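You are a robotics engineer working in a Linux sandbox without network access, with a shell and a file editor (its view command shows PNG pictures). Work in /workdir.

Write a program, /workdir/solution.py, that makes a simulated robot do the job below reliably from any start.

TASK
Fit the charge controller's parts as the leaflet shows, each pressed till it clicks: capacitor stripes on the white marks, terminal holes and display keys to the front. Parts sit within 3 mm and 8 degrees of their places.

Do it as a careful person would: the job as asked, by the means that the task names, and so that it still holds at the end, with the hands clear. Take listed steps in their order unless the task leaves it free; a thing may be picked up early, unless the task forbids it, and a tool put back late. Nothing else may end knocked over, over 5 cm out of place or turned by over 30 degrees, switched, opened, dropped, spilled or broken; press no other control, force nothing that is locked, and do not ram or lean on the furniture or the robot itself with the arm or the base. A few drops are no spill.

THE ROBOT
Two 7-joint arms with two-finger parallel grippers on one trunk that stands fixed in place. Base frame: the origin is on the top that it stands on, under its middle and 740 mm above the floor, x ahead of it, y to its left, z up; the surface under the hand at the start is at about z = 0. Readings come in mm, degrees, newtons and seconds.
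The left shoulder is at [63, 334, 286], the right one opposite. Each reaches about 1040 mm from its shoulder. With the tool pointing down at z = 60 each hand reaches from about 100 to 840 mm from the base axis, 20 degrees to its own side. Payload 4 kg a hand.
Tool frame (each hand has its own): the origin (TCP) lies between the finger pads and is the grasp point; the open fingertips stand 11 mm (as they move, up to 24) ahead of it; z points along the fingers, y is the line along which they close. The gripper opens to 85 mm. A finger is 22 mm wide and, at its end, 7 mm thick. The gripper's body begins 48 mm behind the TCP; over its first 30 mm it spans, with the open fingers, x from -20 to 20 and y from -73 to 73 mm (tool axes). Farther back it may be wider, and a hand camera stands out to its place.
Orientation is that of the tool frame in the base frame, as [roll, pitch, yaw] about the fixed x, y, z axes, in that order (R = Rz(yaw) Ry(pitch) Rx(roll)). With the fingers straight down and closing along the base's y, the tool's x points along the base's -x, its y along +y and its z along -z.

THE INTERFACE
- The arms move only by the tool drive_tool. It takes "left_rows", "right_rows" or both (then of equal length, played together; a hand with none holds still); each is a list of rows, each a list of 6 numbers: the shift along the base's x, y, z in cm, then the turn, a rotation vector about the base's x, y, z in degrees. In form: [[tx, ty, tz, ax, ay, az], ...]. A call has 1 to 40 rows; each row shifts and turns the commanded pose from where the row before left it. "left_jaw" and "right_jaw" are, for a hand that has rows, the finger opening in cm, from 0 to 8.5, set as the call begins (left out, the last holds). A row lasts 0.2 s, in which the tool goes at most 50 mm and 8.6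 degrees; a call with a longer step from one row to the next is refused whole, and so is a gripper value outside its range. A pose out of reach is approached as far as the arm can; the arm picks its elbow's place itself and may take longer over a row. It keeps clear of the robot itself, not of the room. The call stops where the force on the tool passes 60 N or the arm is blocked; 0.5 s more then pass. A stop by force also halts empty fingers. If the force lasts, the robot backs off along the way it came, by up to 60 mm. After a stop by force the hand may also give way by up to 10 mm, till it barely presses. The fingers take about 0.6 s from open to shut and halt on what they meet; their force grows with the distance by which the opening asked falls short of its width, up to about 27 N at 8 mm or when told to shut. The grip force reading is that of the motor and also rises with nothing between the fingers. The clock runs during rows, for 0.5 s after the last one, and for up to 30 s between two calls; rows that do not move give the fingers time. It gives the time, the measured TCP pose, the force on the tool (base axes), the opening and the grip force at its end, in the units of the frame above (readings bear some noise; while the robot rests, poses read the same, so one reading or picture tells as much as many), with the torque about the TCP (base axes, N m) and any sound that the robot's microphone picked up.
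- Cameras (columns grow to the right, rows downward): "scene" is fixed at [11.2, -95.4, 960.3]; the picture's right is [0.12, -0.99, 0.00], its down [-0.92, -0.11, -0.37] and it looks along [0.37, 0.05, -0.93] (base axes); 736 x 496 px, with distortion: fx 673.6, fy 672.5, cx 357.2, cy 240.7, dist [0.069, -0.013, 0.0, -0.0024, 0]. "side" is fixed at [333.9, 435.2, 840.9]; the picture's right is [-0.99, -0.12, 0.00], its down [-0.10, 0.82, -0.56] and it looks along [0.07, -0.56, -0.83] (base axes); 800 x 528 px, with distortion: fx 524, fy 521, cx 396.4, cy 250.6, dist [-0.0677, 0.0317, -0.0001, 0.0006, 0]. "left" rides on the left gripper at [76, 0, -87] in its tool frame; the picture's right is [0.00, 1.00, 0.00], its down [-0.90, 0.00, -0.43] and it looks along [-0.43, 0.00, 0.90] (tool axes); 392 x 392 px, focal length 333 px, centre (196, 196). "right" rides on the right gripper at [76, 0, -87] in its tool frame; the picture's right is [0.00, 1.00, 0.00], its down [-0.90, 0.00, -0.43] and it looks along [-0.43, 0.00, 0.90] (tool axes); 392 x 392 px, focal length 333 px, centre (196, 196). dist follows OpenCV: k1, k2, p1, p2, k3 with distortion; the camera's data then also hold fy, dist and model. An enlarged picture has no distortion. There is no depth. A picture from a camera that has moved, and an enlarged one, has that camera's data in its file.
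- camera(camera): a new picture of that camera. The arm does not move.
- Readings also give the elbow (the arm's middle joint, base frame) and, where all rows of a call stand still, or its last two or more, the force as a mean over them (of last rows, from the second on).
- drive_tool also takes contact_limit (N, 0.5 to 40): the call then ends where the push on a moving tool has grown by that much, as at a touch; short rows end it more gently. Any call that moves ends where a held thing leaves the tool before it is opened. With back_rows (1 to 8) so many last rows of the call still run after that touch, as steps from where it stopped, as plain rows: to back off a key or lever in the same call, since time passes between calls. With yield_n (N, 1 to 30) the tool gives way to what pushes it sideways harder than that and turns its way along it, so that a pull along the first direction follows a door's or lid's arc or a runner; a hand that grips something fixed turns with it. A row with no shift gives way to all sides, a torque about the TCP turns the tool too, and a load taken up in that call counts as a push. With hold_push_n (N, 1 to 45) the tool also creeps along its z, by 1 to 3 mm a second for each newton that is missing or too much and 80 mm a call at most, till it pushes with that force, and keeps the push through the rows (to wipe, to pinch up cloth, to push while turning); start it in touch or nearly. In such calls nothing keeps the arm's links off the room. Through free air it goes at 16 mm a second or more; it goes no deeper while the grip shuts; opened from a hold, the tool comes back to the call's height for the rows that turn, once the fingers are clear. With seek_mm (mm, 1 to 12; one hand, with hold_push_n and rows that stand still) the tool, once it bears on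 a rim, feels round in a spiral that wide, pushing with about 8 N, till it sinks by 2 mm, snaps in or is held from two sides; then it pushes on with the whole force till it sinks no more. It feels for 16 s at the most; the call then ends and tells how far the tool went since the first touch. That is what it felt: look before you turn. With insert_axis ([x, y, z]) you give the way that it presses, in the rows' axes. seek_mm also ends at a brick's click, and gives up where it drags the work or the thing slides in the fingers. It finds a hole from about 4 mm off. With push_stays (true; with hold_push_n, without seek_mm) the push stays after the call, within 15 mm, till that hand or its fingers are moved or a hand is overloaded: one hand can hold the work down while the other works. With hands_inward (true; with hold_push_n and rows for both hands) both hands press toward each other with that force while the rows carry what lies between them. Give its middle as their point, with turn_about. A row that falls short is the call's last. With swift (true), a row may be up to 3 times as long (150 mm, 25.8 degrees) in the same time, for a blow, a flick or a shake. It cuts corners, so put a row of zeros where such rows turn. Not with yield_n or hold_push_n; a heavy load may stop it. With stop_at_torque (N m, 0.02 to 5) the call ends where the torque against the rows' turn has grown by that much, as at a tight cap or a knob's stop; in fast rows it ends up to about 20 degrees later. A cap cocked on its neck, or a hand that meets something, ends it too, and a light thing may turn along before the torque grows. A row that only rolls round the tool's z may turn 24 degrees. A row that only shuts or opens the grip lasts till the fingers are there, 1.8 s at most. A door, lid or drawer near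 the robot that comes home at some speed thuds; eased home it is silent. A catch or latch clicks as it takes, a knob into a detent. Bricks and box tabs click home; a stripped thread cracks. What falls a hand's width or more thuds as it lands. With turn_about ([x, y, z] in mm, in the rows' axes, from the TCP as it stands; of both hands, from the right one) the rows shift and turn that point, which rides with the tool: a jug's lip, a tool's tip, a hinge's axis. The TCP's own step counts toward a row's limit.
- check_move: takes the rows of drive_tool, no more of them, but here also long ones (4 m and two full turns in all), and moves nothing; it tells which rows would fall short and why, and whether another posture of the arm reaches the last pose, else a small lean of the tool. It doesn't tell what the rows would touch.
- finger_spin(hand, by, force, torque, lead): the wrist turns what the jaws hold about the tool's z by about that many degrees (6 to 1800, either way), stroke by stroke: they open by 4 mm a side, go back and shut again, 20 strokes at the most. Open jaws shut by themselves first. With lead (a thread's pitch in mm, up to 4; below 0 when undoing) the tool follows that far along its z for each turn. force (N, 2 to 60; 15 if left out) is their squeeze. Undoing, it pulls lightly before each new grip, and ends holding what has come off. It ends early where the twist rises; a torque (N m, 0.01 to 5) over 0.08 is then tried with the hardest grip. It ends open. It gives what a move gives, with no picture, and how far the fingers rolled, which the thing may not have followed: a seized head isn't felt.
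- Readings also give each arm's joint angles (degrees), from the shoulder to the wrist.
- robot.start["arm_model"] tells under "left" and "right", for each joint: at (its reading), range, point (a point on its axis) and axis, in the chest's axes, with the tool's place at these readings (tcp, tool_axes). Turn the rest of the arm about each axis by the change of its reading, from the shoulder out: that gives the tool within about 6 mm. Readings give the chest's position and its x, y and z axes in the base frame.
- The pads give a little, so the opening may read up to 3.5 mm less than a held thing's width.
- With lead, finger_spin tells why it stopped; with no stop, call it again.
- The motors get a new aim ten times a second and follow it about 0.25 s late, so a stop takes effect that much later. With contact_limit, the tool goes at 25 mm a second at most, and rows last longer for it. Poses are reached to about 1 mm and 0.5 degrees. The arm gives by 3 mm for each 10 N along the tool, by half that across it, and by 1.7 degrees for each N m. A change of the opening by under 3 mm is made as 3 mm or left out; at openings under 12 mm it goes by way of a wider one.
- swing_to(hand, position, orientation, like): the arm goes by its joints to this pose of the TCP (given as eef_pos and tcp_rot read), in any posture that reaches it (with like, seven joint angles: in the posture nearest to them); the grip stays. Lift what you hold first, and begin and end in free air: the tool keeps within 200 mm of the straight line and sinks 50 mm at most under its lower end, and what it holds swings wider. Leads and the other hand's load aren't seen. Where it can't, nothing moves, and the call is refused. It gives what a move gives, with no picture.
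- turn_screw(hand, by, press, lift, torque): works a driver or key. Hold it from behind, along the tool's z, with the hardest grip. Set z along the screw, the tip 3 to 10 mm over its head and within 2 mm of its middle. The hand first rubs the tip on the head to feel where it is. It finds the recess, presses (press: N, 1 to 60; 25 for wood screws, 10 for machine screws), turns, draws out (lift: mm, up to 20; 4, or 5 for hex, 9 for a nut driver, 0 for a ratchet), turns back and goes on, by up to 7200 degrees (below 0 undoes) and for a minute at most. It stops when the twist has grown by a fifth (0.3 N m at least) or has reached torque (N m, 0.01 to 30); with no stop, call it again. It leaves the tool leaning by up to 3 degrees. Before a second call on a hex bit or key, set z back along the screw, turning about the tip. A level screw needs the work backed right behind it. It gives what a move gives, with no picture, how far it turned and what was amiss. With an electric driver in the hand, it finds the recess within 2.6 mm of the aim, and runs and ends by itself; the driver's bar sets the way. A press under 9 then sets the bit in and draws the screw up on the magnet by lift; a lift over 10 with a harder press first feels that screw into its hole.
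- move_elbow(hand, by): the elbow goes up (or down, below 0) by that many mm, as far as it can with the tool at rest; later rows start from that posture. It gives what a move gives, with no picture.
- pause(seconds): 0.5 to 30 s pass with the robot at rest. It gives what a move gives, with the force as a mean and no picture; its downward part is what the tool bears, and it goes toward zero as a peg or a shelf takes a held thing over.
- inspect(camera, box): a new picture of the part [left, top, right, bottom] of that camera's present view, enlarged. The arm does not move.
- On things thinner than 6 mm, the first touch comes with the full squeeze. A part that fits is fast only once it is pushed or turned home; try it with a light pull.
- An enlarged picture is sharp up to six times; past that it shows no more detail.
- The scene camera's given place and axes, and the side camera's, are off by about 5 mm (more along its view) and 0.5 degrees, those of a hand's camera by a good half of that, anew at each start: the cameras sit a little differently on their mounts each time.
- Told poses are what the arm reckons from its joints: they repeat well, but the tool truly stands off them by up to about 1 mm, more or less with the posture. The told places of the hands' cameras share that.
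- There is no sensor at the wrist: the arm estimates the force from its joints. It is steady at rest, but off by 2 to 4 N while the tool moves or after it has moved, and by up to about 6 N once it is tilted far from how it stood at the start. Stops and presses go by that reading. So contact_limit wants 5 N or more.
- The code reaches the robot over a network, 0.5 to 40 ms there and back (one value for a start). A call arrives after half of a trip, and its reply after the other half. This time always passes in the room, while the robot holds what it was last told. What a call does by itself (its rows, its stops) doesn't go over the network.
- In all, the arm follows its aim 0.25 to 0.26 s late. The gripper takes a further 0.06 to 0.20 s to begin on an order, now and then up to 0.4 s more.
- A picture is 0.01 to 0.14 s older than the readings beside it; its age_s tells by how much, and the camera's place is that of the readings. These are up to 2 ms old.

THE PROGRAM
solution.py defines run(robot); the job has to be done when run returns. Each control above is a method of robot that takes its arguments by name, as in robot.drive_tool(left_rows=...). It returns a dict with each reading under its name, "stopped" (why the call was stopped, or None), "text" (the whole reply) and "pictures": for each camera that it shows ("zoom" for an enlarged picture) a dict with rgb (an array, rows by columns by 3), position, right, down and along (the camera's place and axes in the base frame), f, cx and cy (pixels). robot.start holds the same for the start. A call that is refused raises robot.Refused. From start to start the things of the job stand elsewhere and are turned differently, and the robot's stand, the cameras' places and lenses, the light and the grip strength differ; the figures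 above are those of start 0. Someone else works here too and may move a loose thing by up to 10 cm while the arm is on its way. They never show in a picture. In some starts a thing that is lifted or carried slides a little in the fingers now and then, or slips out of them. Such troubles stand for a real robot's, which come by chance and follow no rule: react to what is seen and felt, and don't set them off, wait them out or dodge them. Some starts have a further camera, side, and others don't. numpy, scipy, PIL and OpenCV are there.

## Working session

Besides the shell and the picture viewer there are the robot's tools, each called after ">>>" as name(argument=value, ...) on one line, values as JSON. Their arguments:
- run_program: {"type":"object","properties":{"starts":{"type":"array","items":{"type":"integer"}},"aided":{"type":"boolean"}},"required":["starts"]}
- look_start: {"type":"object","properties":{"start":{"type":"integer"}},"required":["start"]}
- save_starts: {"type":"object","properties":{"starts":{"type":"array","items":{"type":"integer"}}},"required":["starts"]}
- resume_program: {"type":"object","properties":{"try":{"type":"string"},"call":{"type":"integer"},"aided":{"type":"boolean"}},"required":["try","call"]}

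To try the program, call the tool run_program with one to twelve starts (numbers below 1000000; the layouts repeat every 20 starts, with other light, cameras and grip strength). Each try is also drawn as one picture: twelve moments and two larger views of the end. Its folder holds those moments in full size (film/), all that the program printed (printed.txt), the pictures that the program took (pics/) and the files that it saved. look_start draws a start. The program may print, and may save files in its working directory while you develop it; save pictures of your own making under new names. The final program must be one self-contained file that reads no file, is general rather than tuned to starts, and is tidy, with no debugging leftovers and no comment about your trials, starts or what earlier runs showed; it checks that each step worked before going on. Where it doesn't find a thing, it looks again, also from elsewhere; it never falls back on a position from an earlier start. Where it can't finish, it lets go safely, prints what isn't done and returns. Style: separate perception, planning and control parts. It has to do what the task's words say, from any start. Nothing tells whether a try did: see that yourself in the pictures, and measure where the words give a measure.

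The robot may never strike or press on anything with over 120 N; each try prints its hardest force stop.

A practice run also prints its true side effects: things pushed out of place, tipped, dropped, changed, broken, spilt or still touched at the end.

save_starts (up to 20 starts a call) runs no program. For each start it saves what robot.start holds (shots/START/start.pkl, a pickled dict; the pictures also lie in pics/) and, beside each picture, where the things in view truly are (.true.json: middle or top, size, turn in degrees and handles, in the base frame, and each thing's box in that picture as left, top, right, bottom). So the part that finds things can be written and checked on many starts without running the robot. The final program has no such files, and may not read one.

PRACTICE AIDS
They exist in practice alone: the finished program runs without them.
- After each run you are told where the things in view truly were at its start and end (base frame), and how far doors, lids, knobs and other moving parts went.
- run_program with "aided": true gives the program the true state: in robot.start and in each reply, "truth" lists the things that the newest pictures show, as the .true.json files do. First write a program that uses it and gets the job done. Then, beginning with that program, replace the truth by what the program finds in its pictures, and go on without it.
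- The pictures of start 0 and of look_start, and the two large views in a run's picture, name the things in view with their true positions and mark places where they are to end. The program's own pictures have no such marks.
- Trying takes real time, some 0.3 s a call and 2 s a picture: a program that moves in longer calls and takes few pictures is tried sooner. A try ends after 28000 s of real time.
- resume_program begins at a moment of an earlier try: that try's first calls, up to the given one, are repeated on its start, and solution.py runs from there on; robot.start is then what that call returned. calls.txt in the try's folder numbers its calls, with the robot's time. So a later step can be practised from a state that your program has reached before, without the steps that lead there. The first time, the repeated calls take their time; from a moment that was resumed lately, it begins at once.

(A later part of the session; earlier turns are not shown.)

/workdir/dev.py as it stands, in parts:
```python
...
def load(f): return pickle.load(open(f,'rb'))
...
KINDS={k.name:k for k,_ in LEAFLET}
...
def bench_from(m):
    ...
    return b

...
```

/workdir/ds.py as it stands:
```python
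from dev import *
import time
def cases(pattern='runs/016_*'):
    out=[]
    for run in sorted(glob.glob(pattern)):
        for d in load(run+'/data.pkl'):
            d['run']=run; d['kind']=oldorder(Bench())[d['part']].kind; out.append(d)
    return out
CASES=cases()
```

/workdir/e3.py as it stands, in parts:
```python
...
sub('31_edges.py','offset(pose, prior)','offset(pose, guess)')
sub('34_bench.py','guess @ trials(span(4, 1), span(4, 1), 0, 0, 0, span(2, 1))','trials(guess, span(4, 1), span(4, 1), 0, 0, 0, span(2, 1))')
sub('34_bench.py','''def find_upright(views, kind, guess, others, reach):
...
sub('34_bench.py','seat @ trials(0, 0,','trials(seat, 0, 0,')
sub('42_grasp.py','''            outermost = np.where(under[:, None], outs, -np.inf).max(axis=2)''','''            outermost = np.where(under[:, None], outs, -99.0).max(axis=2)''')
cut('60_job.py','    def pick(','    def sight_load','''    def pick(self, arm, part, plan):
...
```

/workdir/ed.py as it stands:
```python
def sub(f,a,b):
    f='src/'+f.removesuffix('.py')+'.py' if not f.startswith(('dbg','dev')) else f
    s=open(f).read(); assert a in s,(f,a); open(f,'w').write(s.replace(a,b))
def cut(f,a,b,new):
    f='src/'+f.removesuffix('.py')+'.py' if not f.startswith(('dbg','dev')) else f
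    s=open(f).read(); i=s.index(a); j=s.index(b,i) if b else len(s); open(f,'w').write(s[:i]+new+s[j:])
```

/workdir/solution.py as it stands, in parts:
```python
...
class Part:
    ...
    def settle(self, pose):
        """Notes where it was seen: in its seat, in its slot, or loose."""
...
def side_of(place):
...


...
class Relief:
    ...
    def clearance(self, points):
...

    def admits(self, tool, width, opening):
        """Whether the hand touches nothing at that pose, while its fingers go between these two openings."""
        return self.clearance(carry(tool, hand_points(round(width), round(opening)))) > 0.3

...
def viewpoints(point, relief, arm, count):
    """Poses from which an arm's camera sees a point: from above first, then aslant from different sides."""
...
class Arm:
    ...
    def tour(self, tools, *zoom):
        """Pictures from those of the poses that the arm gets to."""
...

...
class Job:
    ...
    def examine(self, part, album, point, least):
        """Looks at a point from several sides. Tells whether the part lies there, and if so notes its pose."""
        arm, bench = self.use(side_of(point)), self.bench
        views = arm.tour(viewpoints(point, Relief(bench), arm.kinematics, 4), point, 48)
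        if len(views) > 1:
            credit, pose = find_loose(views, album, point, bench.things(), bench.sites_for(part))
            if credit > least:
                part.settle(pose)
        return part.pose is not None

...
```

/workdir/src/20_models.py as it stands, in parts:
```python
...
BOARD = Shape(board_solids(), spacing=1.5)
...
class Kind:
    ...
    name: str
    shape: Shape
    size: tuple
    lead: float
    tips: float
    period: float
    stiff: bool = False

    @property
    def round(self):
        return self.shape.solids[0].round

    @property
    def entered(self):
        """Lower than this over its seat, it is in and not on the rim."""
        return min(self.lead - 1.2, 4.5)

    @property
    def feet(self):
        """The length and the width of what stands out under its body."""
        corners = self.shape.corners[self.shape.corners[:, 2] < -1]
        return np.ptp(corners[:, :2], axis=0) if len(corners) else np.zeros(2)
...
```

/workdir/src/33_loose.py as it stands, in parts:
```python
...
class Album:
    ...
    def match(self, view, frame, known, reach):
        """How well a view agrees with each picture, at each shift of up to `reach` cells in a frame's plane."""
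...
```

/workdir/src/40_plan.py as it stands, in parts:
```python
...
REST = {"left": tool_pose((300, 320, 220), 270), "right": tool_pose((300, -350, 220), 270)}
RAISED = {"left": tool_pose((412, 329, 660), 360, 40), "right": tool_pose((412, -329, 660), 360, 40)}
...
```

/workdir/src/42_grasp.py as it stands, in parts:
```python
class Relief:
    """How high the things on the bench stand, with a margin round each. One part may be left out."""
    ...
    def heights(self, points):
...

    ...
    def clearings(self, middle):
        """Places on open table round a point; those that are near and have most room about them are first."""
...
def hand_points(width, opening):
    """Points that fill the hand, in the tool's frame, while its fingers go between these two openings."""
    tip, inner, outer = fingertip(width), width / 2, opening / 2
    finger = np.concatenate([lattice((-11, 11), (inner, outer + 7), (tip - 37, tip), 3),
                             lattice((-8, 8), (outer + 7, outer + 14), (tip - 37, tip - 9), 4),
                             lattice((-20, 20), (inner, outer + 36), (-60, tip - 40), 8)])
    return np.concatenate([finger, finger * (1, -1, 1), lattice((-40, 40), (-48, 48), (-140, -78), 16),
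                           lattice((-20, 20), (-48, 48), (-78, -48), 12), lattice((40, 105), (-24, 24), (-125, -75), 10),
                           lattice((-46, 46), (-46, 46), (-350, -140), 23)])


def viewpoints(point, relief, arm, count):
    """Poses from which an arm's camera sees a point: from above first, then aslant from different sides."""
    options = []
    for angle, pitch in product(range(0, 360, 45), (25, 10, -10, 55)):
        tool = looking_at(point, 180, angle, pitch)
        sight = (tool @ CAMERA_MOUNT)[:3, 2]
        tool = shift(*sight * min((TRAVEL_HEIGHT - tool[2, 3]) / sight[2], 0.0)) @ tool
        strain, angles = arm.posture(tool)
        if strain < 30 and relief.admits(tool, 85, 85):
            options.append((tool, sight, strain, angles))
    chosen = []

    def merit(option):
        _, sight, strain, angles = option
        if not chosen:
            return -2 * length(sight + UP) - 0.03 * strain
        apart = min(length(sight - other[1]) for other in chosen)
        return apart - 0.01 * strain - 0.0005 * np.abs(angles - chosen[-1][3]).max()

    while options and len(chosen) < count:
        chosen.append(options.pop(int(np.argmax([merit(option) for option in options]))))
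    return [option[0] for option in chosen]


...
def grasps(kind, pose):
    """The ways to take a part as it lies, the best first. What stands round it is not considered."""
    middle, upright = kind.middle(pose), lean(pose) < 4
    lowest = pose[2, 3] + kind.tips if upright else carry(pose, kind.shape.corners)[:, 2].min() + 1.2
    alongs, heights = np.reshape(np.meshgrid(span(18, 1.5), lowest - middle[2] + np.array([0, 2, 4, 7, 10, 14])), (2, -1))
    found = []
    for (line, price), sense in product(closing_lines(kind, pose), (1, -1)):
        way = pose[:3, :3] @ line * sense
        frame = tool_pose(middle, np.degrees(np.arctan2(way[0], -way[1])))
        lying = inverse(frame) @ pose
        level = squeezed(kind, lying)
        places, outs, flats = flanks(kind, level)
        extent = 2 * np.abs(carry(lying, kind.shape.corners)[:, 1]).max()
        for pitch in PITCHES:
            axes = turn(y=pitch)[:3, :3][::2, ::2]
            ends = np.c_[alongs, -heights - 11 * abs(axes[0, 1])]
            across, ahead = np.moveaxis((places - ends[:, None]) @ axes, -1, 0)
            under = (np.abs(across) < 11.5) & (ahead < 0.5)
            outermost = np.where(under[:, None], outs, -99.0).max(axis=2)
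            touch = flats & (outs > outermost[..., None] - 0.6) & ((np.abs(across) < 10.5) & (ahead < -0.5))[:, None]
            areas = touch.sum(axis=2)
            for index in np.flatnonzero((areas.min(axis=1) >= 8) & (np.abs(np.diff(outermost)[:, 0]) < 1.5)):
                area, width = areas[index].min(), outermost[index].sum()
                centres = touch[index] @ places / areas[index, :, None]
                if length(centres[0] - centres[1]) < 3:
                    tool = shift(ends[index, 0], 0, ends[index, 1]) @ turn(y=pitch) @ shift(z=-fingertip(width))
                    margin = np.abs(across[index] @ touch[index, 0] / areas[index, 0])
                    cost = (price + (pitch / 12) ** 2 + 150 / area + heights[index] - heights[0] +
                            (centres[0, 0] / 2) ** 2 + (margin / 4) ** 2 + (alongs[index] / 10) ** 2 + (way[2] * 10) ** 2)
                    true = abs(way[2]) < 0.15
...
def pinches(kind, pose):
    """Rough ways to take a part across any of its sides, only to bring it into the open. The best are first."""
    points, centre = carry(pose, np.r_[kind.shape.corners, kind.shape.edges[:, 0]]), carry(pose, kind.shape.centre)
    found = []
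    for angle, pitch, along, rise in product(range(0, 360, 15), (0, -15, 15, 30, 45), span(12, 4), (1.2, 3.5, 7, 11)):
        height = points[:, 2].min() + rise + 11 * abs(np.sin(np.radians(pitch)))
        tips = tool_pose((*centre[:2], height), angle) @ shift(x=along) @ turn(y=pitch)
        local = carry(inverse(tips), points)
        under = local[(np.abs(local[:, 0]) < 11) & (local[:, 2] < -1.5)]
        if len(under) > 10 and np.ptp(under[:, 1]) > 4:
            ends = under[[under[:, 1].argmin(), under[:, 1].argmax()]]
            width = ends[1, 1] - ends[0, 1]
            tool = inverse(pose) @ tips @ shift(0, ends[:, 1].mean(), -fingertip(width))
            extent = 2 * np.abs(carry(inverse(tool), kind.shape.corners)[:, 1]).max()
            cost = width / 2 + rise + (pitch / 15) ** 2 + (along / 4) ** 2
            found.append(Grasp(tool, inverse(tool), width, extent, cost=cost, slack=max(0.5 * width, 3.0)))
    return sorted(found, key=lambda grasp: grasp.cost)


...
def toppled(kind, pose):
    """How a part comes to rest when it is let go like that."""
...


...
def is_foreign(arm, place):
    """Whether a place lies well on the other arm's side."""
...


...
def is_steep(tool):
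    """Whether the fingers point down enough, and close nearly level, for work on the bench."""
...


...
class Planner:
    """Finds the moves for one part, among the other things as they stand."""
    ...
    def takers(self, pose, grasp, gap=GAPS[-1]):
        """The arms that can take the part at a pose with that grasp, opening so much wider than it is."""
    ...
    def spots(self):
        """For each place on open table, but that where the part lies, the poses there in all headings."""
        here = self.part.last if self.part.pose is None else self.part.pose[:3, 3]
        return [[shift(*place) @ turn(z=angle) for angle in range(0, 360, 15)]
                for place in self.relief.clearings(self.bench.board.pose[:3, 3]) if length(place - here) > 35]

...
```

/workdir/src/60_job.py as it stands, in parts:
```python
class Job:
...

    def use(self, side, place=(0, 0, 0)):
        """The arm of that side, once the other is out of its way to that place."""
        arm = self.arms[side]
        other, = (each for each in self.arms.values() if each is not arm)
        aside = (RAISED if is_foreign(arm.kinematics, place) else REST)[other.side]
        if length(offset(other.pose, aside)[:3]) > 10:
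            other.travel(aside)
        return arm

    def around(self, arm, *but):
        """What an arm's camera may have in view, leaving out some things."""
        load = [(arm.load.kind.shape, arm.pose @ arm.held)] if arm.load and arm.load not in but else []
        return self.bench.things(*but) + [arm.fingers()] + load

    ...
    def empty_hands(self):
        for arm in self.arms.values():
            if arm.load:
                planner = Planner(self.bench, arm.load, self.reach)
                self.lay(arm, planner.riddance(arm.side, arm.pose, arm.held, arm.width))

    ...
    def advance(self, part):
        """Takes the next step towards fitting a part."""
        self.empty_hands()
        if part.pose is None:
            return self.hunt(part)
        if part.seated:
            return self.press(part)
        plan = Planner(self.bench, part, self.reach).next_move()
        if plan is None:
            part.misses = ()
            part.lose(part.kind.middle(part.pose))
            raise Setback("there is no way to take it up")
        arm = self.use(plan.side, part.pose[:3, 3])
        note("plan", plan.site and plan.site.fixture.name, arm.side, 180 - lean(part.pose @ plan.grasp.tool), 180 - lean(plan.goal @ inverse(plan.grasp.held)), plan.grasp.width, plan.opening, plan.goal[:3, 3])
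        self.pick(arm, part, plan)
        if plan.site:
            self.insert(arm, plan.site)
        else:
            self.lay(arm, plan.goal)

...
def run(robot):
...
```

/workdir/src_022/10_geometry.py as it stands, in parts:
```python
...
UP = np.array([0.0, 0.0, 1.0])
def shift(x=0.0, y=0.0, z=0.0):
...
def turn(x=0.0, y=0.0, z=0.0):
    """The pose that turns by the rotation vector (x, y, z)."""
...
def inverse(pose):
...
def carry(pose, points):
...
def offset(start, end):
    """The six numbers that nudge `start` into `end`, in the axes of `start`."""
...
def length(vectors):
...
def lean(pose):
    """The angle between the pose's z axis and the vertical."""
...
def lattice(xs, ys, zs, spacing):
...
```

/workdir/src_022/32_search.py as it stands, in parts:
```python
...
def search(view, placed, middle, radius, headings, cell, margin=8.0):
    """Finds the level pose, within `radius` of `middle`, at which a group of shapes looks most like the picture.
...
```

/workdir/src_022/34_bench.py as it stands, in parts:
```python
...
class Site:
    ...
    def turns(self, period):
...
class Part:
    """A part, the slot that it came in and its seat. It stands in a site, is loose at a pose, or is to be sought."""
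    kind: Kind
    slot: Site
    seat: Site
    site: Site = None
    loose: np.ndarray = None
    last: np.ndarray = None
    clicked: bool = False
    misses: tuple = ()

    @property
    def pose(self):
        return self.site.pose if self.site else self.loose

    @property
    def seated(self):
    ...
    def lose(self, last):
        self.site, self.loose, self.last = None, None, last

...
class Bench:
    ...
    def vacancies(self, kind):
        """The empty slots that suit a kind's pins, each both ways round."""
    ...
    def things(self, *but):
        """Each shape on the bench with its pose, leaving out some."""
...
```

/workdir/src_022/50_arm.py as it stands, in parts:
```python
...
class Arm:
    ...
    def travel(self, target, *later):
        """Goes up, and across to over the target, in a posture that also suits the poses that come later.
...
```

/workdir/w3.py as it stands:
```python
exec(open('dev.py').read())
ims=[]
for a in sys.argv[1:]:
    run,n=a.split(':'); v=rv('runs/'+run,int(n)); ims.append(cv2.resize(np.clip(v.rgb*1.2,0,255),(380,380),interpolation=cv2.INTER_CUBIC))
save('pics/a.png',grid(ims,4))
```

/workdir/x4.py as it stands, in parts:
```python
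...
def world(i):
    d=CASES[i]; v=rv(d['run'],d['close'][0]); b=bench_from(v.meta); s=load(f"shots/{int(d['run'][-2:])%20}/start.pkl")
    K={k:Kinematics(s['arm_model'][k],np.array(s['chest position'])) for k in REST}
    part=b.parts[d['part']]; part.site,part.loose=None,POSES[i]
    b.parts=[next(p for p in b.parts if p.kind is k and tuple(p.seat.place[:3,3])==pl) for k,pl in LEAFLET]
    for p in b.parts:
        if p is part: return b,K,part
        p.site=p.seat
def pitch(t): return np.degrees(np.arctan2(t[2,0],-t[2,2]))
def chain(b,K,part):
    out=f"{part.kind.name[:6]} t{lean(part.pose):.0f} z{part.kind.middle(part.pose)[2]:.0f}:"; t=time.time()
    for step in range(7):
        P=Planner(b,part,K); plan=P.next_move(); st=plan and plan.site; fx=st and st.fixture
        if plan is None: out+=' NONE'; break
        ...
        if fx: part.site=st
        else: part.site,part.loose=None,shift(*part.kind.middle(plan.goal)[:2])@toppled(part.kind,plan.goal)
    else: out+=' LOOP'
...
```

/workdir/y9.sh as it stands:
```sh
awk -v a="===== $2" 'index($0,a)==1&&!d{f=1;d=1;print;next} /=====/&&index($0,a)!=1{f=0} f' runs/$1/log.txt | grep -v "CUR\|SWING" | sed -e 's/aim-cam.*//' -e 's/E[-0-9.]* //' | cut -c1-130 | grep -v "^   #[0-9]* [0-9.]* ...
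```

```bash
cd /workdir; export OMP_NUM_THREADS=1 OPENBLAS_NUM_THREADS=1; cat > m1.py <<'E'
from dev import *
import re
from scipy.spatial import cKDTree
for f in sorted(glob.glob(f'runs/{sys.argv[1]}*/log.txt')):
    L=open(f).read().split('\n'); run=f[:-8]
    for i,l in enumerate(L):
        if l.startswith('====='): name=l[6:]
        if 'met something' in l and 'TROUBLE' in l:
            m=re.match(r'\s+#(\d+) \S+ (\w) (\[.*?\]) (\[.*?\]) F(\[.*?\]) op ([\d.]+)',L[i-1]); n=int(m[1])
            k=max(int(q.split('/v')[-1][:-4]) for q in glob.glob(run+'/v*.pkl') if int(q.split('/v')[-1][:-4])<n)
            meta=load(f'{run}/v{k:03d}.pkl'); b=bench_from(meta); side='left' if m[2]=='l' else 'right'
            T=shift(*np.array(eval(m[3]))+meta['state']['arms'][side][1]); T[:3,:3]=Rotation.from_euler('xyz',eval(m[4]),degrees=True).as_matrix()
            op=round(float(m[6])); H=hand_points(op,op); W=carry(T,H); R=Relief(b); c=W[:,2]-R.heights(W); j=c.argmin()
            print(run[-3:],n,name[:8],T[:3,3].round(),'pitch %.0f'%(180-lean(T)),'op',op,'F',m[5],'clear %.1f'%c[j],H[j].round(),W[j].round(),'stop' if 'stopped' in L[i-1] else 'SHORT',re.search(r'row \d+|$',L[i-1])[0])
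E
python3 m1.py 023; sed -n '760,772p' runs/023_start94/log.txt | cut -c1-170;  grep  "^plan\|^loose\|TROUB" runs/023_start94/log.txt | grep -A22 -m1 "not between" | cut -c1-100
```

```text
102 169 yellow f [209. 108.  23.] pitch 64 op 31 F [-1.1, -0.5, 2.1] clear 3.3 [-11.  16.  23.] [191. 122.   3.] stop row 9
102 281 yellow f [207.  81.  28.] pitch 65 op 31 F [-0.7, 1.5, 1.1] clear 7.8 [-11.  16.  23.] [186.  89.   8.] stop row 9
102 308 yellow f [207.  81.  27.] pitch 64 op 32 F [1.2, -0.8, 1.7] clear 7.2 [-11. -23.  23.] [201.  54.   7.] stop row 9
102 370 yellow f [210. 109.  34.] pitch 65 op 32 F [-0.3, -0.3, 3.1] clear 14.2 [-11.  23.  23.] [190. 129.  14.] stop row 6
102 397 yellow f [209. 109.  25.] pitch 60 op 31 F [-0.4, -0.2, 2.1] clear 3.3 [-11. -22.  23.] [197.  85.   3.] stop row 8
102 458 yellow f [211. 169.  34.] pitch 64 op 32 F [-0.4, 0.4, 2.4] clear 13.8 [-11.  18.  23.] [197. 189.  14.] stop row 7
102 521 yellow f [208.  81.  27.] pitch 65 op 31 F [-1.6, -0.4, 2.2] clear 7.2 [-11. -22.  23.] [202.  54.   7.] stop row 8
102 583 yellow f [210. 108.  33.] pitch 64 op 31 F [-0.5, -1.2, 2.9] clear 13.0 [-11. -22.  23.] [197.  84.  13.] stop row 7
102 610 yellow f [209. 109.  25.] pitch 60 op 32 F [-0.4, -1.3, 1.5] clear 4.1 [-11. -23.  23.] [198.  84.   4.] stop row 8
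102 671 yellow f [211. 170.  34.] pitch 65 op 32 F [-0.3, -0.6, 1.8] clear 14.2 [-11. -23.  23.] [191. 149.  14.] stop row 6
102 697 yellow f [210. 170.  33.] pitch 65 op 32 F [-0.5, -2.2, 1.1] clear 13.3 [-11.  23.  23.] [197. 194.  13.] stop row 7
102 760 yellow f [208.  81.  28.] pitch 65 op 32 F [-0.8, 0.5, 3.6] clear 7.8 [-11. -23.  23.] [202.  53.   8.] stop row 9
t94 1093 ring cho [199.  79.  24.] pitch 65 op 39 F [0.4, -1.5, 1.1] clear 4.7 [-11. -20.  23.] [192.  55.   5.] stop row 8
t94 1120 ring cho [197.  78.  24.] pitch 65 op 38 F [-0.6, -0.6, 0.1] clear 4.5 [-11.  19.  23.] [174.  89.   4.] stop row 9
t97 109 red fuse [200.  80.  26.] pitch 70 op 31 F [-1.8, -0.3, 0.9] clear 7.4 [-11.  22.  23.] [174.  93.   7.] stop row 8
t99 323 buzzer [ 209. -230.   24.] pitch 70 op 26 F [-4.7, 0.6, -2.5] clear 5.0 [-11.  20.  24.] [ 195. -206.    5.] stop row 9
t99 572 green te [205.  82.  23.] pitch 69 op 32 F [-1.2, 1.8, 2.3] clear 4.7 [-11.  16.  23.] [181.  89.   5.] stop row 9
t99 599 green te [208.  84.  25.] pitch 70 op 32 F [-2.2, 1.7, 2.6] clear 7.0 [-11. -23.  23.] [201.  55.   7.] stop row 8
t99 626 green te [206.  83.  24.] pitch 70 op 32 F [-2.4, 0.0, 2.0] clear 5.8 [-11.  23.  23.] [180.  96.   6.] stop row 9
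loose [136.74 108.95   6.41] 90.08 -50.00 0.84 1.00 0.71 0.89 0.08
plan None left 5.00 5.50 13.60 40.01 [179.19  69.7    6.51]
   #575 1380.9 l [139.4, 106.4, 125.5] [180.0, 5.0, -50.0] F[-0.4, -1.3, 0.1] op 85.3/0.0 E249.9 SWING to [139.4 106.7 125.5] like [ 69.  13.  -0. 134.  -3.  38. -17.] go
   #576 1382.4 l [139.4, 106.4, 125.3] [180.0, 5.1, -49.9] F[-0.3, -1.3, 0.3] op 40.7/0.1 E249.0 {'left_jaw': 4.0008710496761575}  
   #577 inspect left aim-cam [-0.17  0.43 -0.14  0.01 -0.   -0.11] bias [-0.97  0.25 -0.53]
above [ 0.16 -0.14 -0.23 -0.   -0.28  0.  ] 0.79
   #578 1385.6 l [135.2, 111.7, 71.8] [180.0, 5.1, -50.4] F[-0.1, -1.7, 2.5] op 40.7/0.1 E189.0 {'contact_limit': 15}  
   #579 1388.1 l [135.6, 111.9, 35.9] [180.0, 5.1, -50.4] F[1.1, -2.3, 1.8] op 40.7/0.1 E144.0 {'contact_limit': 8}  
   #580 inspect left aim-cam [-0.05 -0.16 -0.07  0.03  0.03 -0.08] bias [-0.86  0.29 -0.57]
at [-0.12 -0.16 -0.05  0.    0.03 -0.  ] 0.80
   #581 1389.4 l [135.0, 111.4, 37.8] [-179.9, 5.1, -50.4] F[1.8, -0.3, 4.6] op 0.0/29.7 E146.0 {'left_jaw': 0.0} stopped in row 3 (left hand): the force on the tool pass
   #582 1390.9 l [134.8, 111.5, 36.9] [180.0, 5.1, -50.4] F[1.8, -0.9, 1.5] op 40.0/0.2 E146.0 {'left_jaw': 4.0008710496761575}  
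TROUBLE the fingers did not get hold of it
TROUBLE it is not between the fingers
loose [134.49 106.35   6.2 ] 88.22 -49.73 0.85 1.00 0.70 0.92 0.08
plan None left 5.00 5.31 14.00 40.18 [179.37  69.82   6.54]
TROUBLE the fingers did not get hold of it
loose [136.74 108.95   6.41] 90.08 -50.00 0.84 1.00 0.71 0.89 0.08
plan None left 5.00 5.50 13.60 40.01 [179.19  69.7    6.51]
TROUBLE the fingers did not get hold of it
loose [136.68 109.15   6.57] 89.74 -51.24 0.81 1.00 0.70 0.89 0.08
plan None left 5.00 4.61 13.60 40.03 [179.25  70.01   6.51]
TROUBLE the fingers did not get hold of it
loose [137.54 110.08   6.35] 90.57 -51.83 0.86 1.00 0.70 0.90 0.08
plan None left 5.00 5.16 13.60 40.06 [179.06  70.01   6.5 ]
TROUBLE the fingers did not get hold of it
loose [138.04 110.5    6.4 ] 90.57 -51.63 0.85 1.00 0.70 0.90 0.08
plan None left 60.00 30.00 13.60 40.06 [179.01  69.89  10.02]
TROUBLE the fingers did not get hold of it
loose [131.73 113.88   6.5 ] 89.88 -19.70 0.83 1.00 0.69 0.89 0.08
plan None left 60.00 30.00 13.60 40.01 [179.1   69.93  10.05]
loose [187.    72.34  10.29] 90.03 91.45 0.87 1.00 0.70 0.86 0.08
plan board left 60.00 30.03 13.01 25.03 [293.48  -6.47  40.04]
plan board left 10.00 10.00 13.01 25.00 [294.15 -33.05  39.98]
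plan board right 15.00 14.99 16.60 28.60 [ 293.97 -142.06   40.22]
TROUBLE it slipped out of the fingers
```

```bash
cd /workdir; export OMP_NUM_THREADS=1 OPENBLAS_NUM_THREADS=1; cat > m1.py <<'E'
from dev import *
import re
from scipy.spatial import cKDTree
for f in sorted(sum([glob.glob(f'runs/{a}*/log.txt') for a in sys.argv[1:]],[])):
    L=open(f).read().split('\n'); run=f[:-8]; seen=set()
    for i,l in enumerate(L):
        if l.startswith('====='): name=l[6:]
        if 'met something' in l and 'TROUBLE' in l:
            m=re.match(r'\s+#(\d+) \S+ (\w) (\[.*?\]) (\[.*?\]) F(\[.*?\]) op ([\d.]+)',L[i-1]); n=int(m[1])
            k=max(int(q.split('/v')[-1][:-4]) for q in glob.glob(run+'/v*.pkl') if int(q.split('/v')[-1][:-4])<n)
            meta=load(f'{run}/v{k:03d}.pkl'); b=bench_from(meta); side='left' if m[2]=='l' else 'right'
            T=shift(*np.array(eval(m[3]))+meta['state']['arms'][side][1]); T[:3,:3]=Rotation.from_euler('xyz',eval(m[4]),degrees=True).as_matrix()
            key=tuple((T[:3,3]/6).round())
            if key in seen: continue
            seen.add(key)
            op=round(float(m[6])); tree=cKDTree(hand_points(op,op)); out=[]
            for shape,pose in b.things():
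                P=carry(inverse(T)@pose,np.r_[shape.edges[:,0],shape.corners]); d,_=tree.query(P); d[P[:,2]>-20]=99; j=d.argmin()
                out.append((d[j],P[j].round().astype(int),'board' if shape is BOARD else next((k.name[:5] for k in KINDS.values() if k.shape is shape),'tray')))
            out.sort(key=lambda o:o[0])
            print(run[-3:],n,T[:3,3].round().astype(int),'p%.0f'%(180-lean(T)),'op',op,*[f'{o[2]} {o[0]:.0f}{o[1]}' for o in out[:3] if o[0]<25])
E
python3 m1.py 023 022; python3 w3.py 023_start94:577 023_start94:580 023_start94:583 023_start94:607
```

```text
t82 210 [ 317 -130   66] p15 op 17
t85 206 [319  58  56] p0 op 26
t88 568 [ 170 -133   20] p70 op 26 ring  6[ -52   28 -203] board 13[-53  48 -94] tray 14[ -53    3 -121]
102 169 [209 108  23] p64 op 31 green 4[-43  20 -96] tray 9[-48  20 -74] relay 12[ -57   -6 -144]
102 281 [207  81  28] p65 op 31 board 11[ -8 -62 -49] green 14[ -53   11 -107] tray 16[-55  10 -80]
102 308 [207  81  27] p64 op 32 board 10[ -8 -62 -49] green 14[ -53   11 -106] tray 15[-55   9 -80]
102 370 [210 109  34] p65 op 32 green 14[-53  14 -92] tray 19[-56   7 -67] relay 20[ -65  -14 -139]
102 458 [211 169  34] p64 op 32 green 13[-53 -19 -91] tray 20[-58 -21 -70] relay 23[ -68  -34 -143]
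t94 1093 [199  79  24] p65 op 39 board 7[ -7 -63 -54] tray 9[-48   6 -73]
t97 109 [200  80  26] p70 op 31 board 10[ -3 -61 -52] green 12[ -54  -33 -147] yello 18[ -62   12 -167]
t99 323 [ 209 -230   24] p70 op 26 ring  11[ -55    5 -199] tray 13[ -52  -35 -104] board 20[-37  58 -42]
t99 572 [205  82  23] p69 op 32 board 12[  0 -64 -49] relay 12[ -58  -28 -182] tray 13[ -53  -35 -106]
t99 599 [208  84  25] p70 op 32 board 12[  0 -64 -44] relay 12[ -58   -8 -180] tray 14[ -53  -20 -104]Traceback (most recent call last):
  File "/workdir/w3.py", line 4, in <module>
    run,n=a.split(':'); v=rv('runs/'+run,int(n)); ims.append(cv2.resize(np.clip(v.rgb*1.2,0,255),(380,380),interpolation=cv2.INTER_CUBIC))
                          ~~^^^^^^^^^^^^^^^^^^^^
  File "<string>", line 42, in rv
  File "<string>", line 4, in load
FileNotFoundError: [Errno 2] No such file or directory: 'runs/023_start94/v583.pkl'
```

```bash
cd /workdir; export OMP_NUM_THREADS=1 OPENBLAS_NUM_THREADS=1; grep -B130 "does not go in" runs/023_start93/log.txt | grep "^plan\|^loose\|^hand\|^touch\|^rim 11\|inspect\|^at" | cut -c1-75 | sed 's/aim-cam.*//' | tr '\n' '|' | cut -c1-2300; echo; grep -A200 "does not go in" runs/023_start93/log.txt | grep "^plan\|^loose" | head -5;  grep -B22 "has turned" runs/023_start102/log.txt | cut -c1-150 | grep -v SWING | tail -11; grep -B3 "not in its place" runs/023_start94/log.txt | cut -c1-150
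```

```text
   #873 inspect left |   #876 inspect left |   #878 inspect left |   #880 inspect left |loose [451.82 172.6    8.86] 89.53 -48.60 0.79 1.05 0.54 0.62 0.12|plan left tray left 30.00 59.53 18.05 30.11 [269.52 105.1   11.98]|   #883 inspect left |   #886 inspect left |at [-0.04 -0.16 -0.14  0.    0.02  0.  ] 0.63|   #896 inspect left |hand [  0.     0.01   4.58   0.    -0.   -10.  ] 0.38|touch [ 0.16  0.21  9.48 -0.07 -0.32  0.23]|rim 11 9.24|   #903 inspect left |hand [ 0.   -0.01  0.59  0.01  0.01  0.  ] 0.34|touch [-0.26 -0.21  7.95 -0.41 -0.07 -0.09]|rim 11 7.25|   #910 inspect left |hand [-0.02  0.02  3.64  0.    0.    3.5 ] 0.41|touch [-0.36  0.51 10.4  -0.13  0.14 -0.35]|rim 11 8.04|   #917 inspect left |hand [-0.    0.02  1.97  0.   -0.    0.  ] 0.35|touch [ 0.81  0.95  9.76 -0.11 -0.07 -0.1 ]|rim 11 9.73|   #924 inspect left |hand [-0.   -0.    0.06  0.   -0.    0.  ] 0.36|touch [-0.29  0.03 10.04  0.06  0.26  0.16]|rim 11 10.03|   #931 inspect left |hand [-0.   -0.    0.03  0.   -0.    0.  ] 0.34|touch [-0.67  0.01 10.23  0.17  0.23  0.03]|rim 11 10.01|   #938 inspect left |hand [-0.   -0.    0.01  0.    0.   -0.  ] 0.35|touch [ 0.29  0.52  9.99 -0.11  0.05 -0.04]|rim 11 10.11|   #945 inspect left |hand [-0.   -0.    0.01  0.   -0.    0.  ] 0.35|touch [ 0.16  0.23 10.23  0.   -0.09 -0.11]|rim 11 10.17|

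loose [184.37 -59.23   8.91] 89.63 35.49 0.79 1.00 0.47 0.66 0.11
plan left tray left 30.00 59.63 18.12 30.26 [266.66 105.5   11.99]
plan board left 0.00 0.01 17.99 30.00 [375.86 -11.52  30.04]
plan board right 0.00 0.02 17.98 30.00 [376.37 -42.68  29.97]
at [ 0.36  1.82 -1.16  0.    0.05 -0.  ] 0.77
   #198 482.5 l [208.2, 109.3, 22.8] [180.0, -60.2, -175.5] F[-1.1, -0.1, 2.8] op 18.9/29.9 E310.0 {'left_jaw': 0.0}  
   #199 483.6 l [208.5, 109.3, 32.1] [180.0, -60.2, -175.5] F[-0.4, 0.1, 1.8] op 18.9/29.9 E311.9   
   #200 484.9 l [208.4, 108.8, 125.7] [-180.0, -60.0, -175.5] F[-0.2, 0.1, 2.8] op 18.9/29.8 E328.8   
   #203 494.9 l [356.2, 185.7, 57.5] [179.9, 25.8, -18.8] F[-0.8, -1.5, 0.3] op 18.9/30.3 E219.0   
   #204 camera left aim-cam [-0.31  0.68 -0.02 -0.07 -0.02 -0.05] bias [ 0.83 -1.2  -0.55]
close left tray [-0.94 -0.53 -0.62  0.    0.    0.01] 0.86
CUR
   #205 inspect left aim-cam [ 0.  0.  0. -0.  0.  0.] bias [ 0.94 -1.06 -0.59]
hand [-0.   -0.   -2.08  0.    0.   -0.  ] 0.30
TROUBLE it has turned in the fingers
   #1186 2777.7 r [350.6, -300.5, 125.5] [179.9, 0.0, -87.7] F[1.6, 0.2, 0.8] op 29.5/0.0 E-324.1 {'right_jaw': 3.000688700266919}  
   #1187 inspect right aim-cam [-0.51 -0.29 -0.22  0.07  0.   -0.05] bias [-0.07  0.75 -0.51]
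above [-6.46  4.26  0.07 -0.    0.   -7.37] 0.98
TROUBLE it is not in its place
```

```bash
cd /workdir; export OMP_NUM_THREADS=1 OPENBLAS_NUM_THREADS=1; python3 w3.py 023_start93:886 023_start93:896 023_start93:903 023_start93:945 023_start102:194 023_start102:197 023_start102:205 023_start94:1187; grep "#88[4-9] \|#89[0-9] " runs/023_start93/log.txt | cut -c1-130
```

```text
   #884 2107.9 l [446.7, 167.1, 63.1] [179.8, 30.0, -138.9] F[0.3, -2.0, -0.6] op 29.6/0.0 E144.9 {'contact_limit': 15}  
   #885 2110.5 l [446.8, 166.4, 27.0] [179.8, 30.0, -138.9] F[1.2, -2.0, 1.6] op 29.6/0.1 E114.1 {'contact_limit': 8}  
   #886 inspect left aim-cam [-0.06 -0.14 -0.24 -0.01  0.05  0.03] bias [-1.07  0.78 -0.37]
   #887 2112.0 l [446.9, 166.3, 27.2] [179.8, 30.0, -138.9] F[1.0, -1.9, 1.5] op 17.6/27.1 E114.1 {'left_jaw': 0.0}  
   #888 2113.1 l [446.6, 167.2, 35.6] [179.8, 30.0, -138.9] F[-0.1, -3.5, -0.1] op 17.6/27.1 E122.0   
   #889 2114.5 l [447.5, 166.5, 126.0] [179.8, 30.0, -138.9] F[0.8, -2.0, -1.6] op 17.6/26.7 E193.0   
   #890 2116.4 l [447.1, 166.5, 340.3] [179.8, 30.0, -138.9] F[-1.0, -1.9, -0.1] op 17.6/27.3 E285.0   
   #891 2118.6 l [383.7, 145.1, 340.2] [170.8, 4.2, -156.4] F[0.6, 0.2, -0.1] op 17.6/26.7 E300.9 SWING to [383.9 145.2 340.4] lik
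   #892 2120.7 l [330.0, 101.1, 315.2] [-174.2, -19.9, -176.5] F[0.7, -0.3, -1.2] op 17.6/27.0 E333.9 SWING to [329.9 101.4 314.7]
   #893 2123.2 l [287.9, 106.6, 125.1] [-179.8, -59.3, -172.9] F[-0.1, 0.4, -1.4] op 17.6/26.8 E328.9 SWING to [288.1 106.5 125.4]
   #894 2124.6 l [287.5, 106.6, 50.0] [-179.9, -59.3, -172.9] F[0.5, -0.7, -2.0] op 17.6/26.7 E320.9   
   #895 camera left aim-cam [-0.48  0.03 -0.05 -0.1   0.02  0.  ] bias [-1.08  0.82 -0.43]
   #896 inspect left aim-cam [ 0.06  0.02  0.09 -0.    0.   -0.  ] bias [-1.15  0.8  -0.34]
   #897 2126.3 l [288.0, 110.1, 40.1] [179.9, -60.0, -162.5] F[1.2, 0.6, 6.4] op 17.6/27.1 E357.0   
   #898 2127.4 l [287.5, 110.1, 39.9] [-179.4, -59.6, -163.0] F[1.1, 0.3, -1.3] op 17.6/26.6 E357.8 {'contact_limit': 6} stopped i
   #899 2128.8 l [287.6, 110.0, 39.8] [-179.9, -59.7, -162.7] F[0.6, 1.5, 9.2] op 17.6/26.8 E357.0 {'hold_push_n': 10}  
```

View /workdir/pics/a.png

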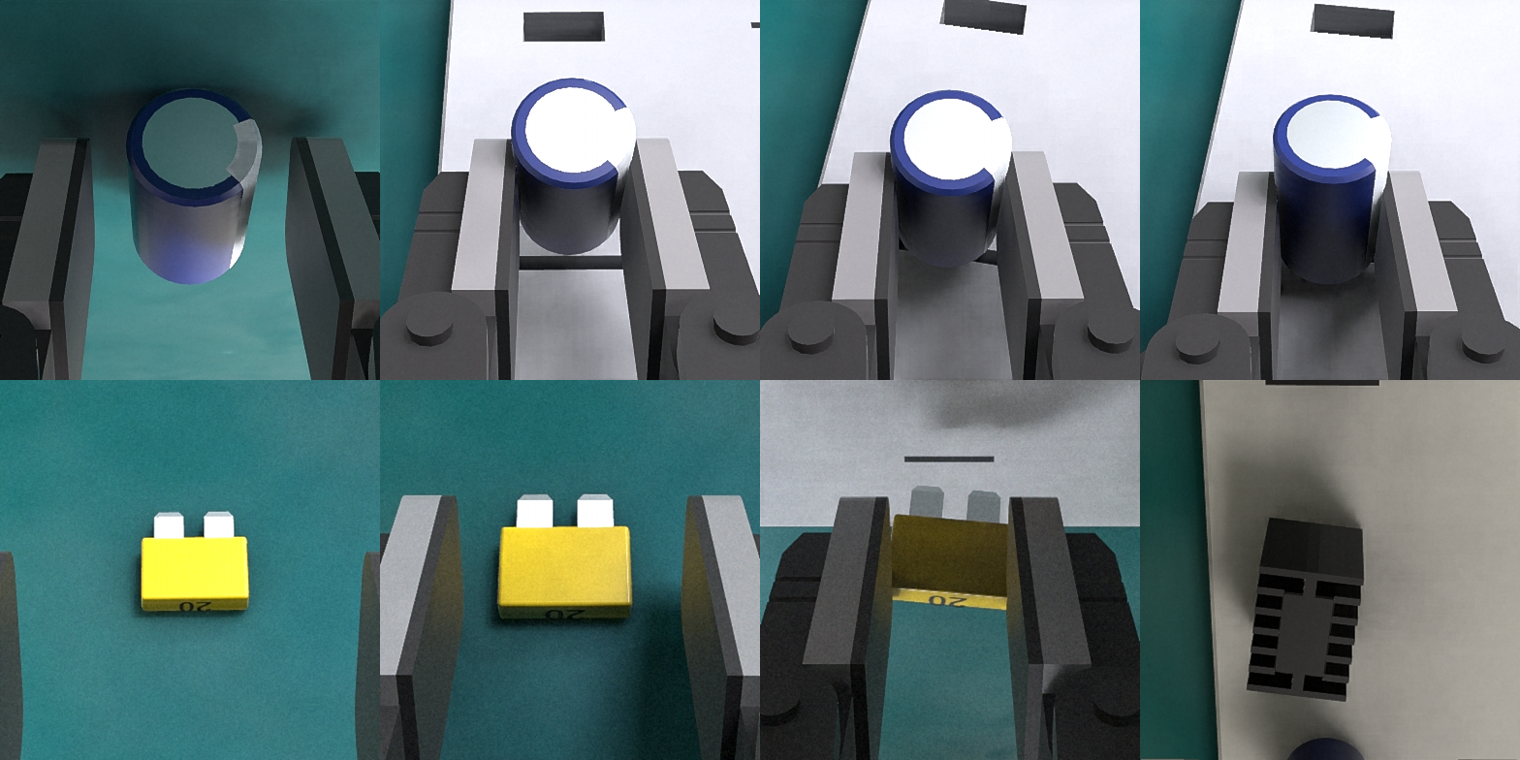

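```bash
cd /workdir; export OMP_NUM_THREADS=1 OPENBLAS_NUM_THREADS=1; cat > e1.py <<'E'
from ed import *
cut('42_grasp','    finger = np.concatenate([lattice((-11, 11)','\n\ndef viewpoints','''    knuckle = np.linspace((0, outer + 36, tip - 48), (0, 68, -52), 6)[:, None] + lattice((-14, 14), (-10, 0), (0, 0), 8)[::2]
    finger = np.concatenate([lattice((-11, 11), (inner, outer + 7), (tip - 37, tip), 3),
                             lattice((-8, 8), (outer + 7, outer + 14), (tip - 37, tip - 9), 4),
                             lattice((-20, 20), (inner, outer + 36), (-60, tip - 40), 8), *knuckle])
    radial = np.array([turn(z=angle)[:3, 0] for angle in range(0, 360, 15)])
    wrist = 55 * radial[:, None] + np.outer(np.arange(-85, -350, -12), UP)
    return np.concatenate([finger, finger * (1, -1, 1), *wrist, lattice((-20, 20), (-70, 70), (-90, -52), 12),
                           lattice((-40, 40), (-40, 40), (-90, -78), 16), lattice((40, 105), (-24, 24), (-125, -75), 10)])
''')
sub('42_grasp','''            areas = touch.sum(axis=2)
            for index in np.flatnonzero((areas.min(axis=1) >= 8) & (np.abs(np.diff(outermost)[:, 0]) < 1.5)):''','''            areas, deep = touch.sum(axis=2), (touch & (ahead < -2)[:, None]).sum(axis=2)
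            for index in np.flatnonzero((deep.min(axis=1) >= 8) & (np.abs(np.diff(outermost)[:, 0]) < 1.5)):''')
sub('42_grasp','(local[:, 2] < -1.5)]','(local[:, 2] < -2.5)]')
sub('42_grasp','''        """For each place on open table, but that where the part lies, the poses there in all headings."""
        here = self.part.last if self.part.pose is None else self.part.pose[:3, 3]
        return [[shift(*place) @ turn(z=angle) for angle in range(0, 360, 15)]
                for place in self.relief.clearings(self.bench.board.pose[:3, 3]) if length(place - here) > 35]''','''        """For each place on open table, the poses there in all headings. Places where the part has lain come last."""
        places = sorted(self.relief.clearings(self.bench.board.pose[:3, 3]),
                        key=lambda place: sum(length((place - other)[:2]) < 25 for other in self.part.trail))
        return [[shift(*place) @ turn(z=angle) for angle in range(0, 360, 15)] for place in places]''')
sub('34_bench','''    last: np.ndarray = None
    clicked''','''    trail: tuple = ()
    clicked''')
sub('34_bench','''    @property
    def seated(self):''','''    @property
    def last(self):
        return self.trail[-1]

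    @property
    def seated(self):''')
sub('34_bench','self.site, self.loose, self.last = None, None, last','self.site, self.loose, self.trail = None, None, (*self.trail, last)')
cut('60_job','    def use(self','    def around','''    def use(self, side, *places):
        """The arm of that side, once the other is out of its way to these places."""
        arm = self.arms[side]
        other, = (each for each in self.arms.values() if each is not arm)
        clear = [RAISED] if any(is_foreign(arm.kinematics, place) for place in places) else [REST, RAISED]
        if all(length(offset(other.pose, poses[other.side])[:3]) > 10 for poses in clear):
            other.travel(clear[0][other.side])
        return arm

''')
sub('60_job','self.use(plan.side, part.pose[:3, 3])','self.use(plan.side, part.pose[:3, 3], plan.goal[:3, 3])')
sub('60_job','''        for arm in self.arms.values():
            with suppress(Setback):
                arm.travel(REST''','''        for arm in sorted(self.arms.values(), key=lambda each: each.pose[2, 3]):
            with suppress(Setback):
                arm.travel(REST''')
E
python3 e1.py; python3 -c "
from dev import *
print(len(hand_points(14,26)))"; sed -i 's/        else: part.site,part.loose=None,shift/        else: part.lose(part.kind.middle(plan.goal)); part.site,part.loose=None,shift/' x4.py;  time python3 x4.py > x4b.out 2>&1; python3 - <<'E'
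import re
def rd(f): return {int(m[1]):m[2] for m in re.finditer(r'(\d+) (\S.{5} t\d+ z-?\d+:.*?) \d+s',open(f).read())}
a,b=rd('x4.out'),rd('x4b.out')
n=lambda s:s.count('>')
print(sum(map(n,a.values())),sum(map(n,b.values())),len(a),len(b))
for k in b:
    if n(a[k])!=n(b[k]) or '!' in b[k] or 'NONE' in b[k] or 'LOOP' in b[k]: print(k,a[k],'|',b[k].split(':')[1])
E
```

```text
4013
Still running in the background as job /tmp/bash_jobs.1000/dc08b2f56305 (pid 11076).
```

```bash
cat /tmp/bash_jobs.1000/dc08b2f56305/stdout /tmp/bash_jobs.1000/dc08b2f56305/stderr
```

```text
4013
184 188 85 85
1 green  t179 z7: 50>-10T 60>-30B |  50>-10T! 60>-30S -0>0B
9 red fu t87 z14: -10>-10T! 60>-30B |  NONE
11 grey t t178 z6: -30>60T! -30>60T 0>0B |  45>-30T! -30>60T 0>-0B
16 yellow t87 z33: 0>-3T 65>-25S 0>-0B |  -0>3T 0>0T 0>-0T 0>-0T 0>0T 0>-0T 0>-0T LOOP
24 yellow t87 z14: -15>-16T 65>-25S -0>-0B |  NONE
34 displa t180 z3: -10>65T! 40>40T 70>-28S -5>-5B |  -10>65T! -5>55T -5>19B
41 red fu t91 z13: -10>50T 65>-25S -20>-20B |  NONE
42 yellow t91 z3: 0>1T 65>-25S -0>-0B |  0>1T 0>0T -0>0T -0>-0T -0>-0T -0>0T -0>-0T LOOP
43 buzzer t90 z6: -20>-25T 65>-25S -10>-10B |  -5>70T! -0>0T 15>-18S -10>-10B
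50 heat s t163 z14: -25>50T -30>-30T 60>-30B |  -25>50T! -15>-15T 60>-30B
53 red fu t91 z2: 5>5T 60>-30B |  NONE
54 buzzer t132 z7: 10>70T! -15>-15T! 60>-30T -0>0B |  0>48T -10>65T -15>60T 15>-18S 0>-0B
64 yellow t91 z32: -30>-29T 65>-25S -20>-20B |  60>-30T -0>0B
73 red fu t95 z14: -5>55T 60>-30B |  NONE
75 displa t168 z6: -15>45T -5>55T 5>-19B |  -30>60T 60>-30T -15>45T 5>-19B
80 ring c t98 z39: -5>-3T 65>-32S 0>-0B |  30>30T 0>-0T 65>-32S 0>-0B
84 red fu t180 z5: 60>-30T 60>-30B |  -30>60T -20>-20T 60>-30B
85 yellow t91 z2: 0>-1T 65>-25S 0>0B |  -15>-15T 0>0T 0>0T 0>-0T -0>0T -0>0T -0>-0T LOOP
86 buzzer t92 z5: -15>60T 0>-0B |  -5>70T! -20>-20B

real	12m51.260s
user	25m6.798s
sys	0m1.019s
```

```bash
cd /workdir; export OMP_NUM_THREADS=1 OPENBLAS_NUM_THREADS=1; cat > t1.py <<'E'
from x4 import *
from collections import Counter
for i in (53,42):
    b,K,part=world(i); W=grasps(part.kind,part.pose); print(len(W),Counter((round(pitch(part.pose@w.tool)),round(w.width)) for w in W).most_common(50)); print(len(pinches(part.kind,part.pose)))
    P=Planner(b,part,K); print(Counter((round(pitch(part.pose@w.tool)),round(w.width)) for w in W if P.takers(part.pose,w)))
    print(carry(part.pose,part.kind.shape.corners)[:,2].min())
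E
python3 t1.py
```

```text
184 [((0, 19), 36), ((-5, 19), 28), ((5, 19), 28), ((70, 19), 16), ((10, 19), 15), ((-10, 19), 14), ((65, 19), 13), ((-15, 19), 12), ((60, 19), 12), ((15, 19), 10)]
465
Counter()
-1.019780197403047
183 [((0, 19), 36), ((-5, 19), 28), ((5, 19), 28), ((70, 19), 16), ((10, 19), 14), ((-10, 19), 14), ((65, 19), 13), ((-15, 19), 12), ((60, 19), 12), ((15, 19), 10)]
470
Counter({(0, 19): 25, (-5, 19): 20, (5, 19): 20, (10, 19): 9, (-10, 19): 9, (-15, 19): 7, (15, 19): 6})
0.4322576057455838
```

```bash
cd /workdir; export OMP_NUM_THREADS=1 OPENBLAS_NUM_THREADS=1; cat > t1.py <<'E'
from x4 import *
from collections import Counter
b,K,part=world(42); P=Planner(b,part,K); kind=part.kind
rest=toppled(kind,part.pose); W=[w for w in grasps(kind,rest) if abs(pitch(rest@w.tool))>40]
homes=[s.pose for s in part.seat.turns(180)+b.vacancies(kind)]
for w in W[:24:2]:
    out=[]
    for g in homes:
        T=g@inverse(w.held); H=hand_points(19,24); X=carry(T,H); c=X[:,2]-P.relief.heights(X)
        out.append(f'{c.min():.1f}{H[c.argmin()].round().astype(int)}' if is_steep(T) else '-')
    print(round(pitch(rest@w.tool)),round(w.cost),w.true,w.held[:3,3].round(1),*out[::2])
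E
python3 t1.py
```

```text
65 52 True [-13.1  -0.   16.5] - - -
65 52 True [-13.8  -0.   15.1] - - -
65 53 True [-12.5  -0.   17.9] - - -
65 54 True [-8.9  0.  25.6] -13.2[ -6 -19  24] -7.2[11 19 24] -7.2[ 11 -19  24]
70 55 True [-12.8  -0.   15.5] - - -
70 55 True [-13.3  -0.   14.1] - - -
65 56 True [-9.5  0.  24.2] -14.7[ -6 -19  24] -8.7[11 19 24] -8.7[ 11 -19  24]
70 56 True [-12.2  -0.   16.9] - - -
70 57 True [-9.3  0.  24.9] -13.6[ -6 -19  24] -6.3[11 19 24] -6.3[ 11 -19  24]
70 58 True [-11.7  -0.   18.3] - - -
70 60 True [-9.9  0.  23.5] -15.1[ -6 -19  24] -7.8[11 19 24] -7.8[ 11 -19  24]
65 64 True [-10.2   0.   22.9] -16.2[ -6 -19  24] -10.2[11 19 24] -10.2[ 11 -19  24]
```

```bash
cd /workdir; export OMP_NUM_THREADS=1 OPENBLAS_NUM_THREADS=1; cat > e1.py <<'E'
from ed import *
sub('42_grasp','''            areas, deep = touch.sum(axis=2), (touch & (ahead < -2)[:, None]).sum(axis=2)
            for index in np.flatnonzero((deep.min(axis=1) >= 8) & (np.abs(np.diff(outermost)[:, 0]) < 1.5)):''','''            areas, deep = touch.sum(axis=2), (touch & (ahead < -2.3)[:, None]).any(axis=2)
            for index in np.flatnonzero((deep & (areas >= 8)).all(axis=1) & (np.abs(np.diff(outermost)[:, 0]) < 1.5)):''')
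sub('42_grasp','np.array([0, 2, 4, 7, 10, 14])','np.array([0, 1, 2, 4, 7, 10, 14])')
sub('42_grasp','''    lowest = pose[2, 3] + kind.tips if upright else carry(pose, kind.shape.corners)[:, 2].min() + 1.2''','''    lowest = pose[2, 3] + kind.tips if upright else carry(pose, kind.shape.corners)[:, 2].min() + 1.2''')
E
python3 e1.py; python3 x4.py 9 16 24 41 42 53 64 73 84 85 43 86
```

```text
9 red fu t87 z14: 55>-33B 0s                  16 yellow t87 z33: -25>-28T 65>-25S -0>0B 2s  24 yellow t87 z14: -0>3T! -30>-30T 65>-25S -0>-0B 10s
41 red fu t91 z13: -25>-24T 60>-30B 3s        42 yellow t91 z3: -20>-19T 65>-25S -0>-0B 2s  53 red fu t91 z2: NONE 9s                     
64 yellow t91 z32: -30>-29T 65>-25S -20>-20B 2s73 red fu t95 z14: 25>25T 60>-30B 7s          84 red fu t180 z5: 60>-30T -20>-20T 60>-30B 29s
85 yellow t91 z2: 0>-1T! -30>-30T 65>-25S 0>0B 9s43 buzzer t90 z6: -20>-25T 65>-25S -10>-10B 6s86 buzzer t92 z5: -20>55T 0>0B 20s            
```

```bash
cd /workdir; export OMP_NUM_THREADS=1 OPENBLAS_NUM_THREADS=1; cat > e1.py <<'E'
from ed import *
sub('42_grasp','''    def admits(self, tool''','''    def rested(self, shape, pose):
        """A fitted pose, lifted out of the surface under it if it has sunk in a little."""
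        depth = -self.clearance(carry(pose, shape.corners))
        return shift(z=depth if 0 < depth < 2 else 0.0) @ pose

    def admits(self, tool''')
sub('60_job','''        arm, bench = self.use(side_of(point)), self.bench
        views = arm.tour(viewpoints(point, Relief(bench), arm.kinematics, 4), point, 48)''','''        arm, bench, relief = self.use(side_of(point)), self.bench, Relief(self.bench)
        views = arm.tour(viewpoints(point, relief, arm.kinematics, 4), point, 48)''')
sub('60_job','part.settle(pose)','part.settle(relief.rested(part.kind.shape, pose))')
E
python3 e1.py; sed -i 's/        if p is part: return b,K,part/        if p is part: part.loose=Relief(b,part).rested(part.kind.shape,part.loose); return b,K,part/' x4.py; python3 x4.py 9 53 24 85 73 41; cat src/*.py dbg.py > solution.py; python3 mock.py 5 | tail -3;  cat src/*.py dbg.py inj.py > solution.py
```

```text
9 red fu t87 z15: 55>-33B 0s                  53 red fu t91 z3: -0>-0T 60>-30B 2s           24 yellow t87 z15: -0>3T! -30>-30T 65>-25S -0>-0B 12s
85 yellow t91 z3: 0>-1T! -30>-30T 65>-25S 0>0B 10s73 red fu t95 z15: -30>-29T 60>-30B 5s        41 red fu t91 z15: -25>-24T 60>-30B 5s        
All parts are fitted.
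clicked 16 rim 0 calls 389 refused 0
[]
```

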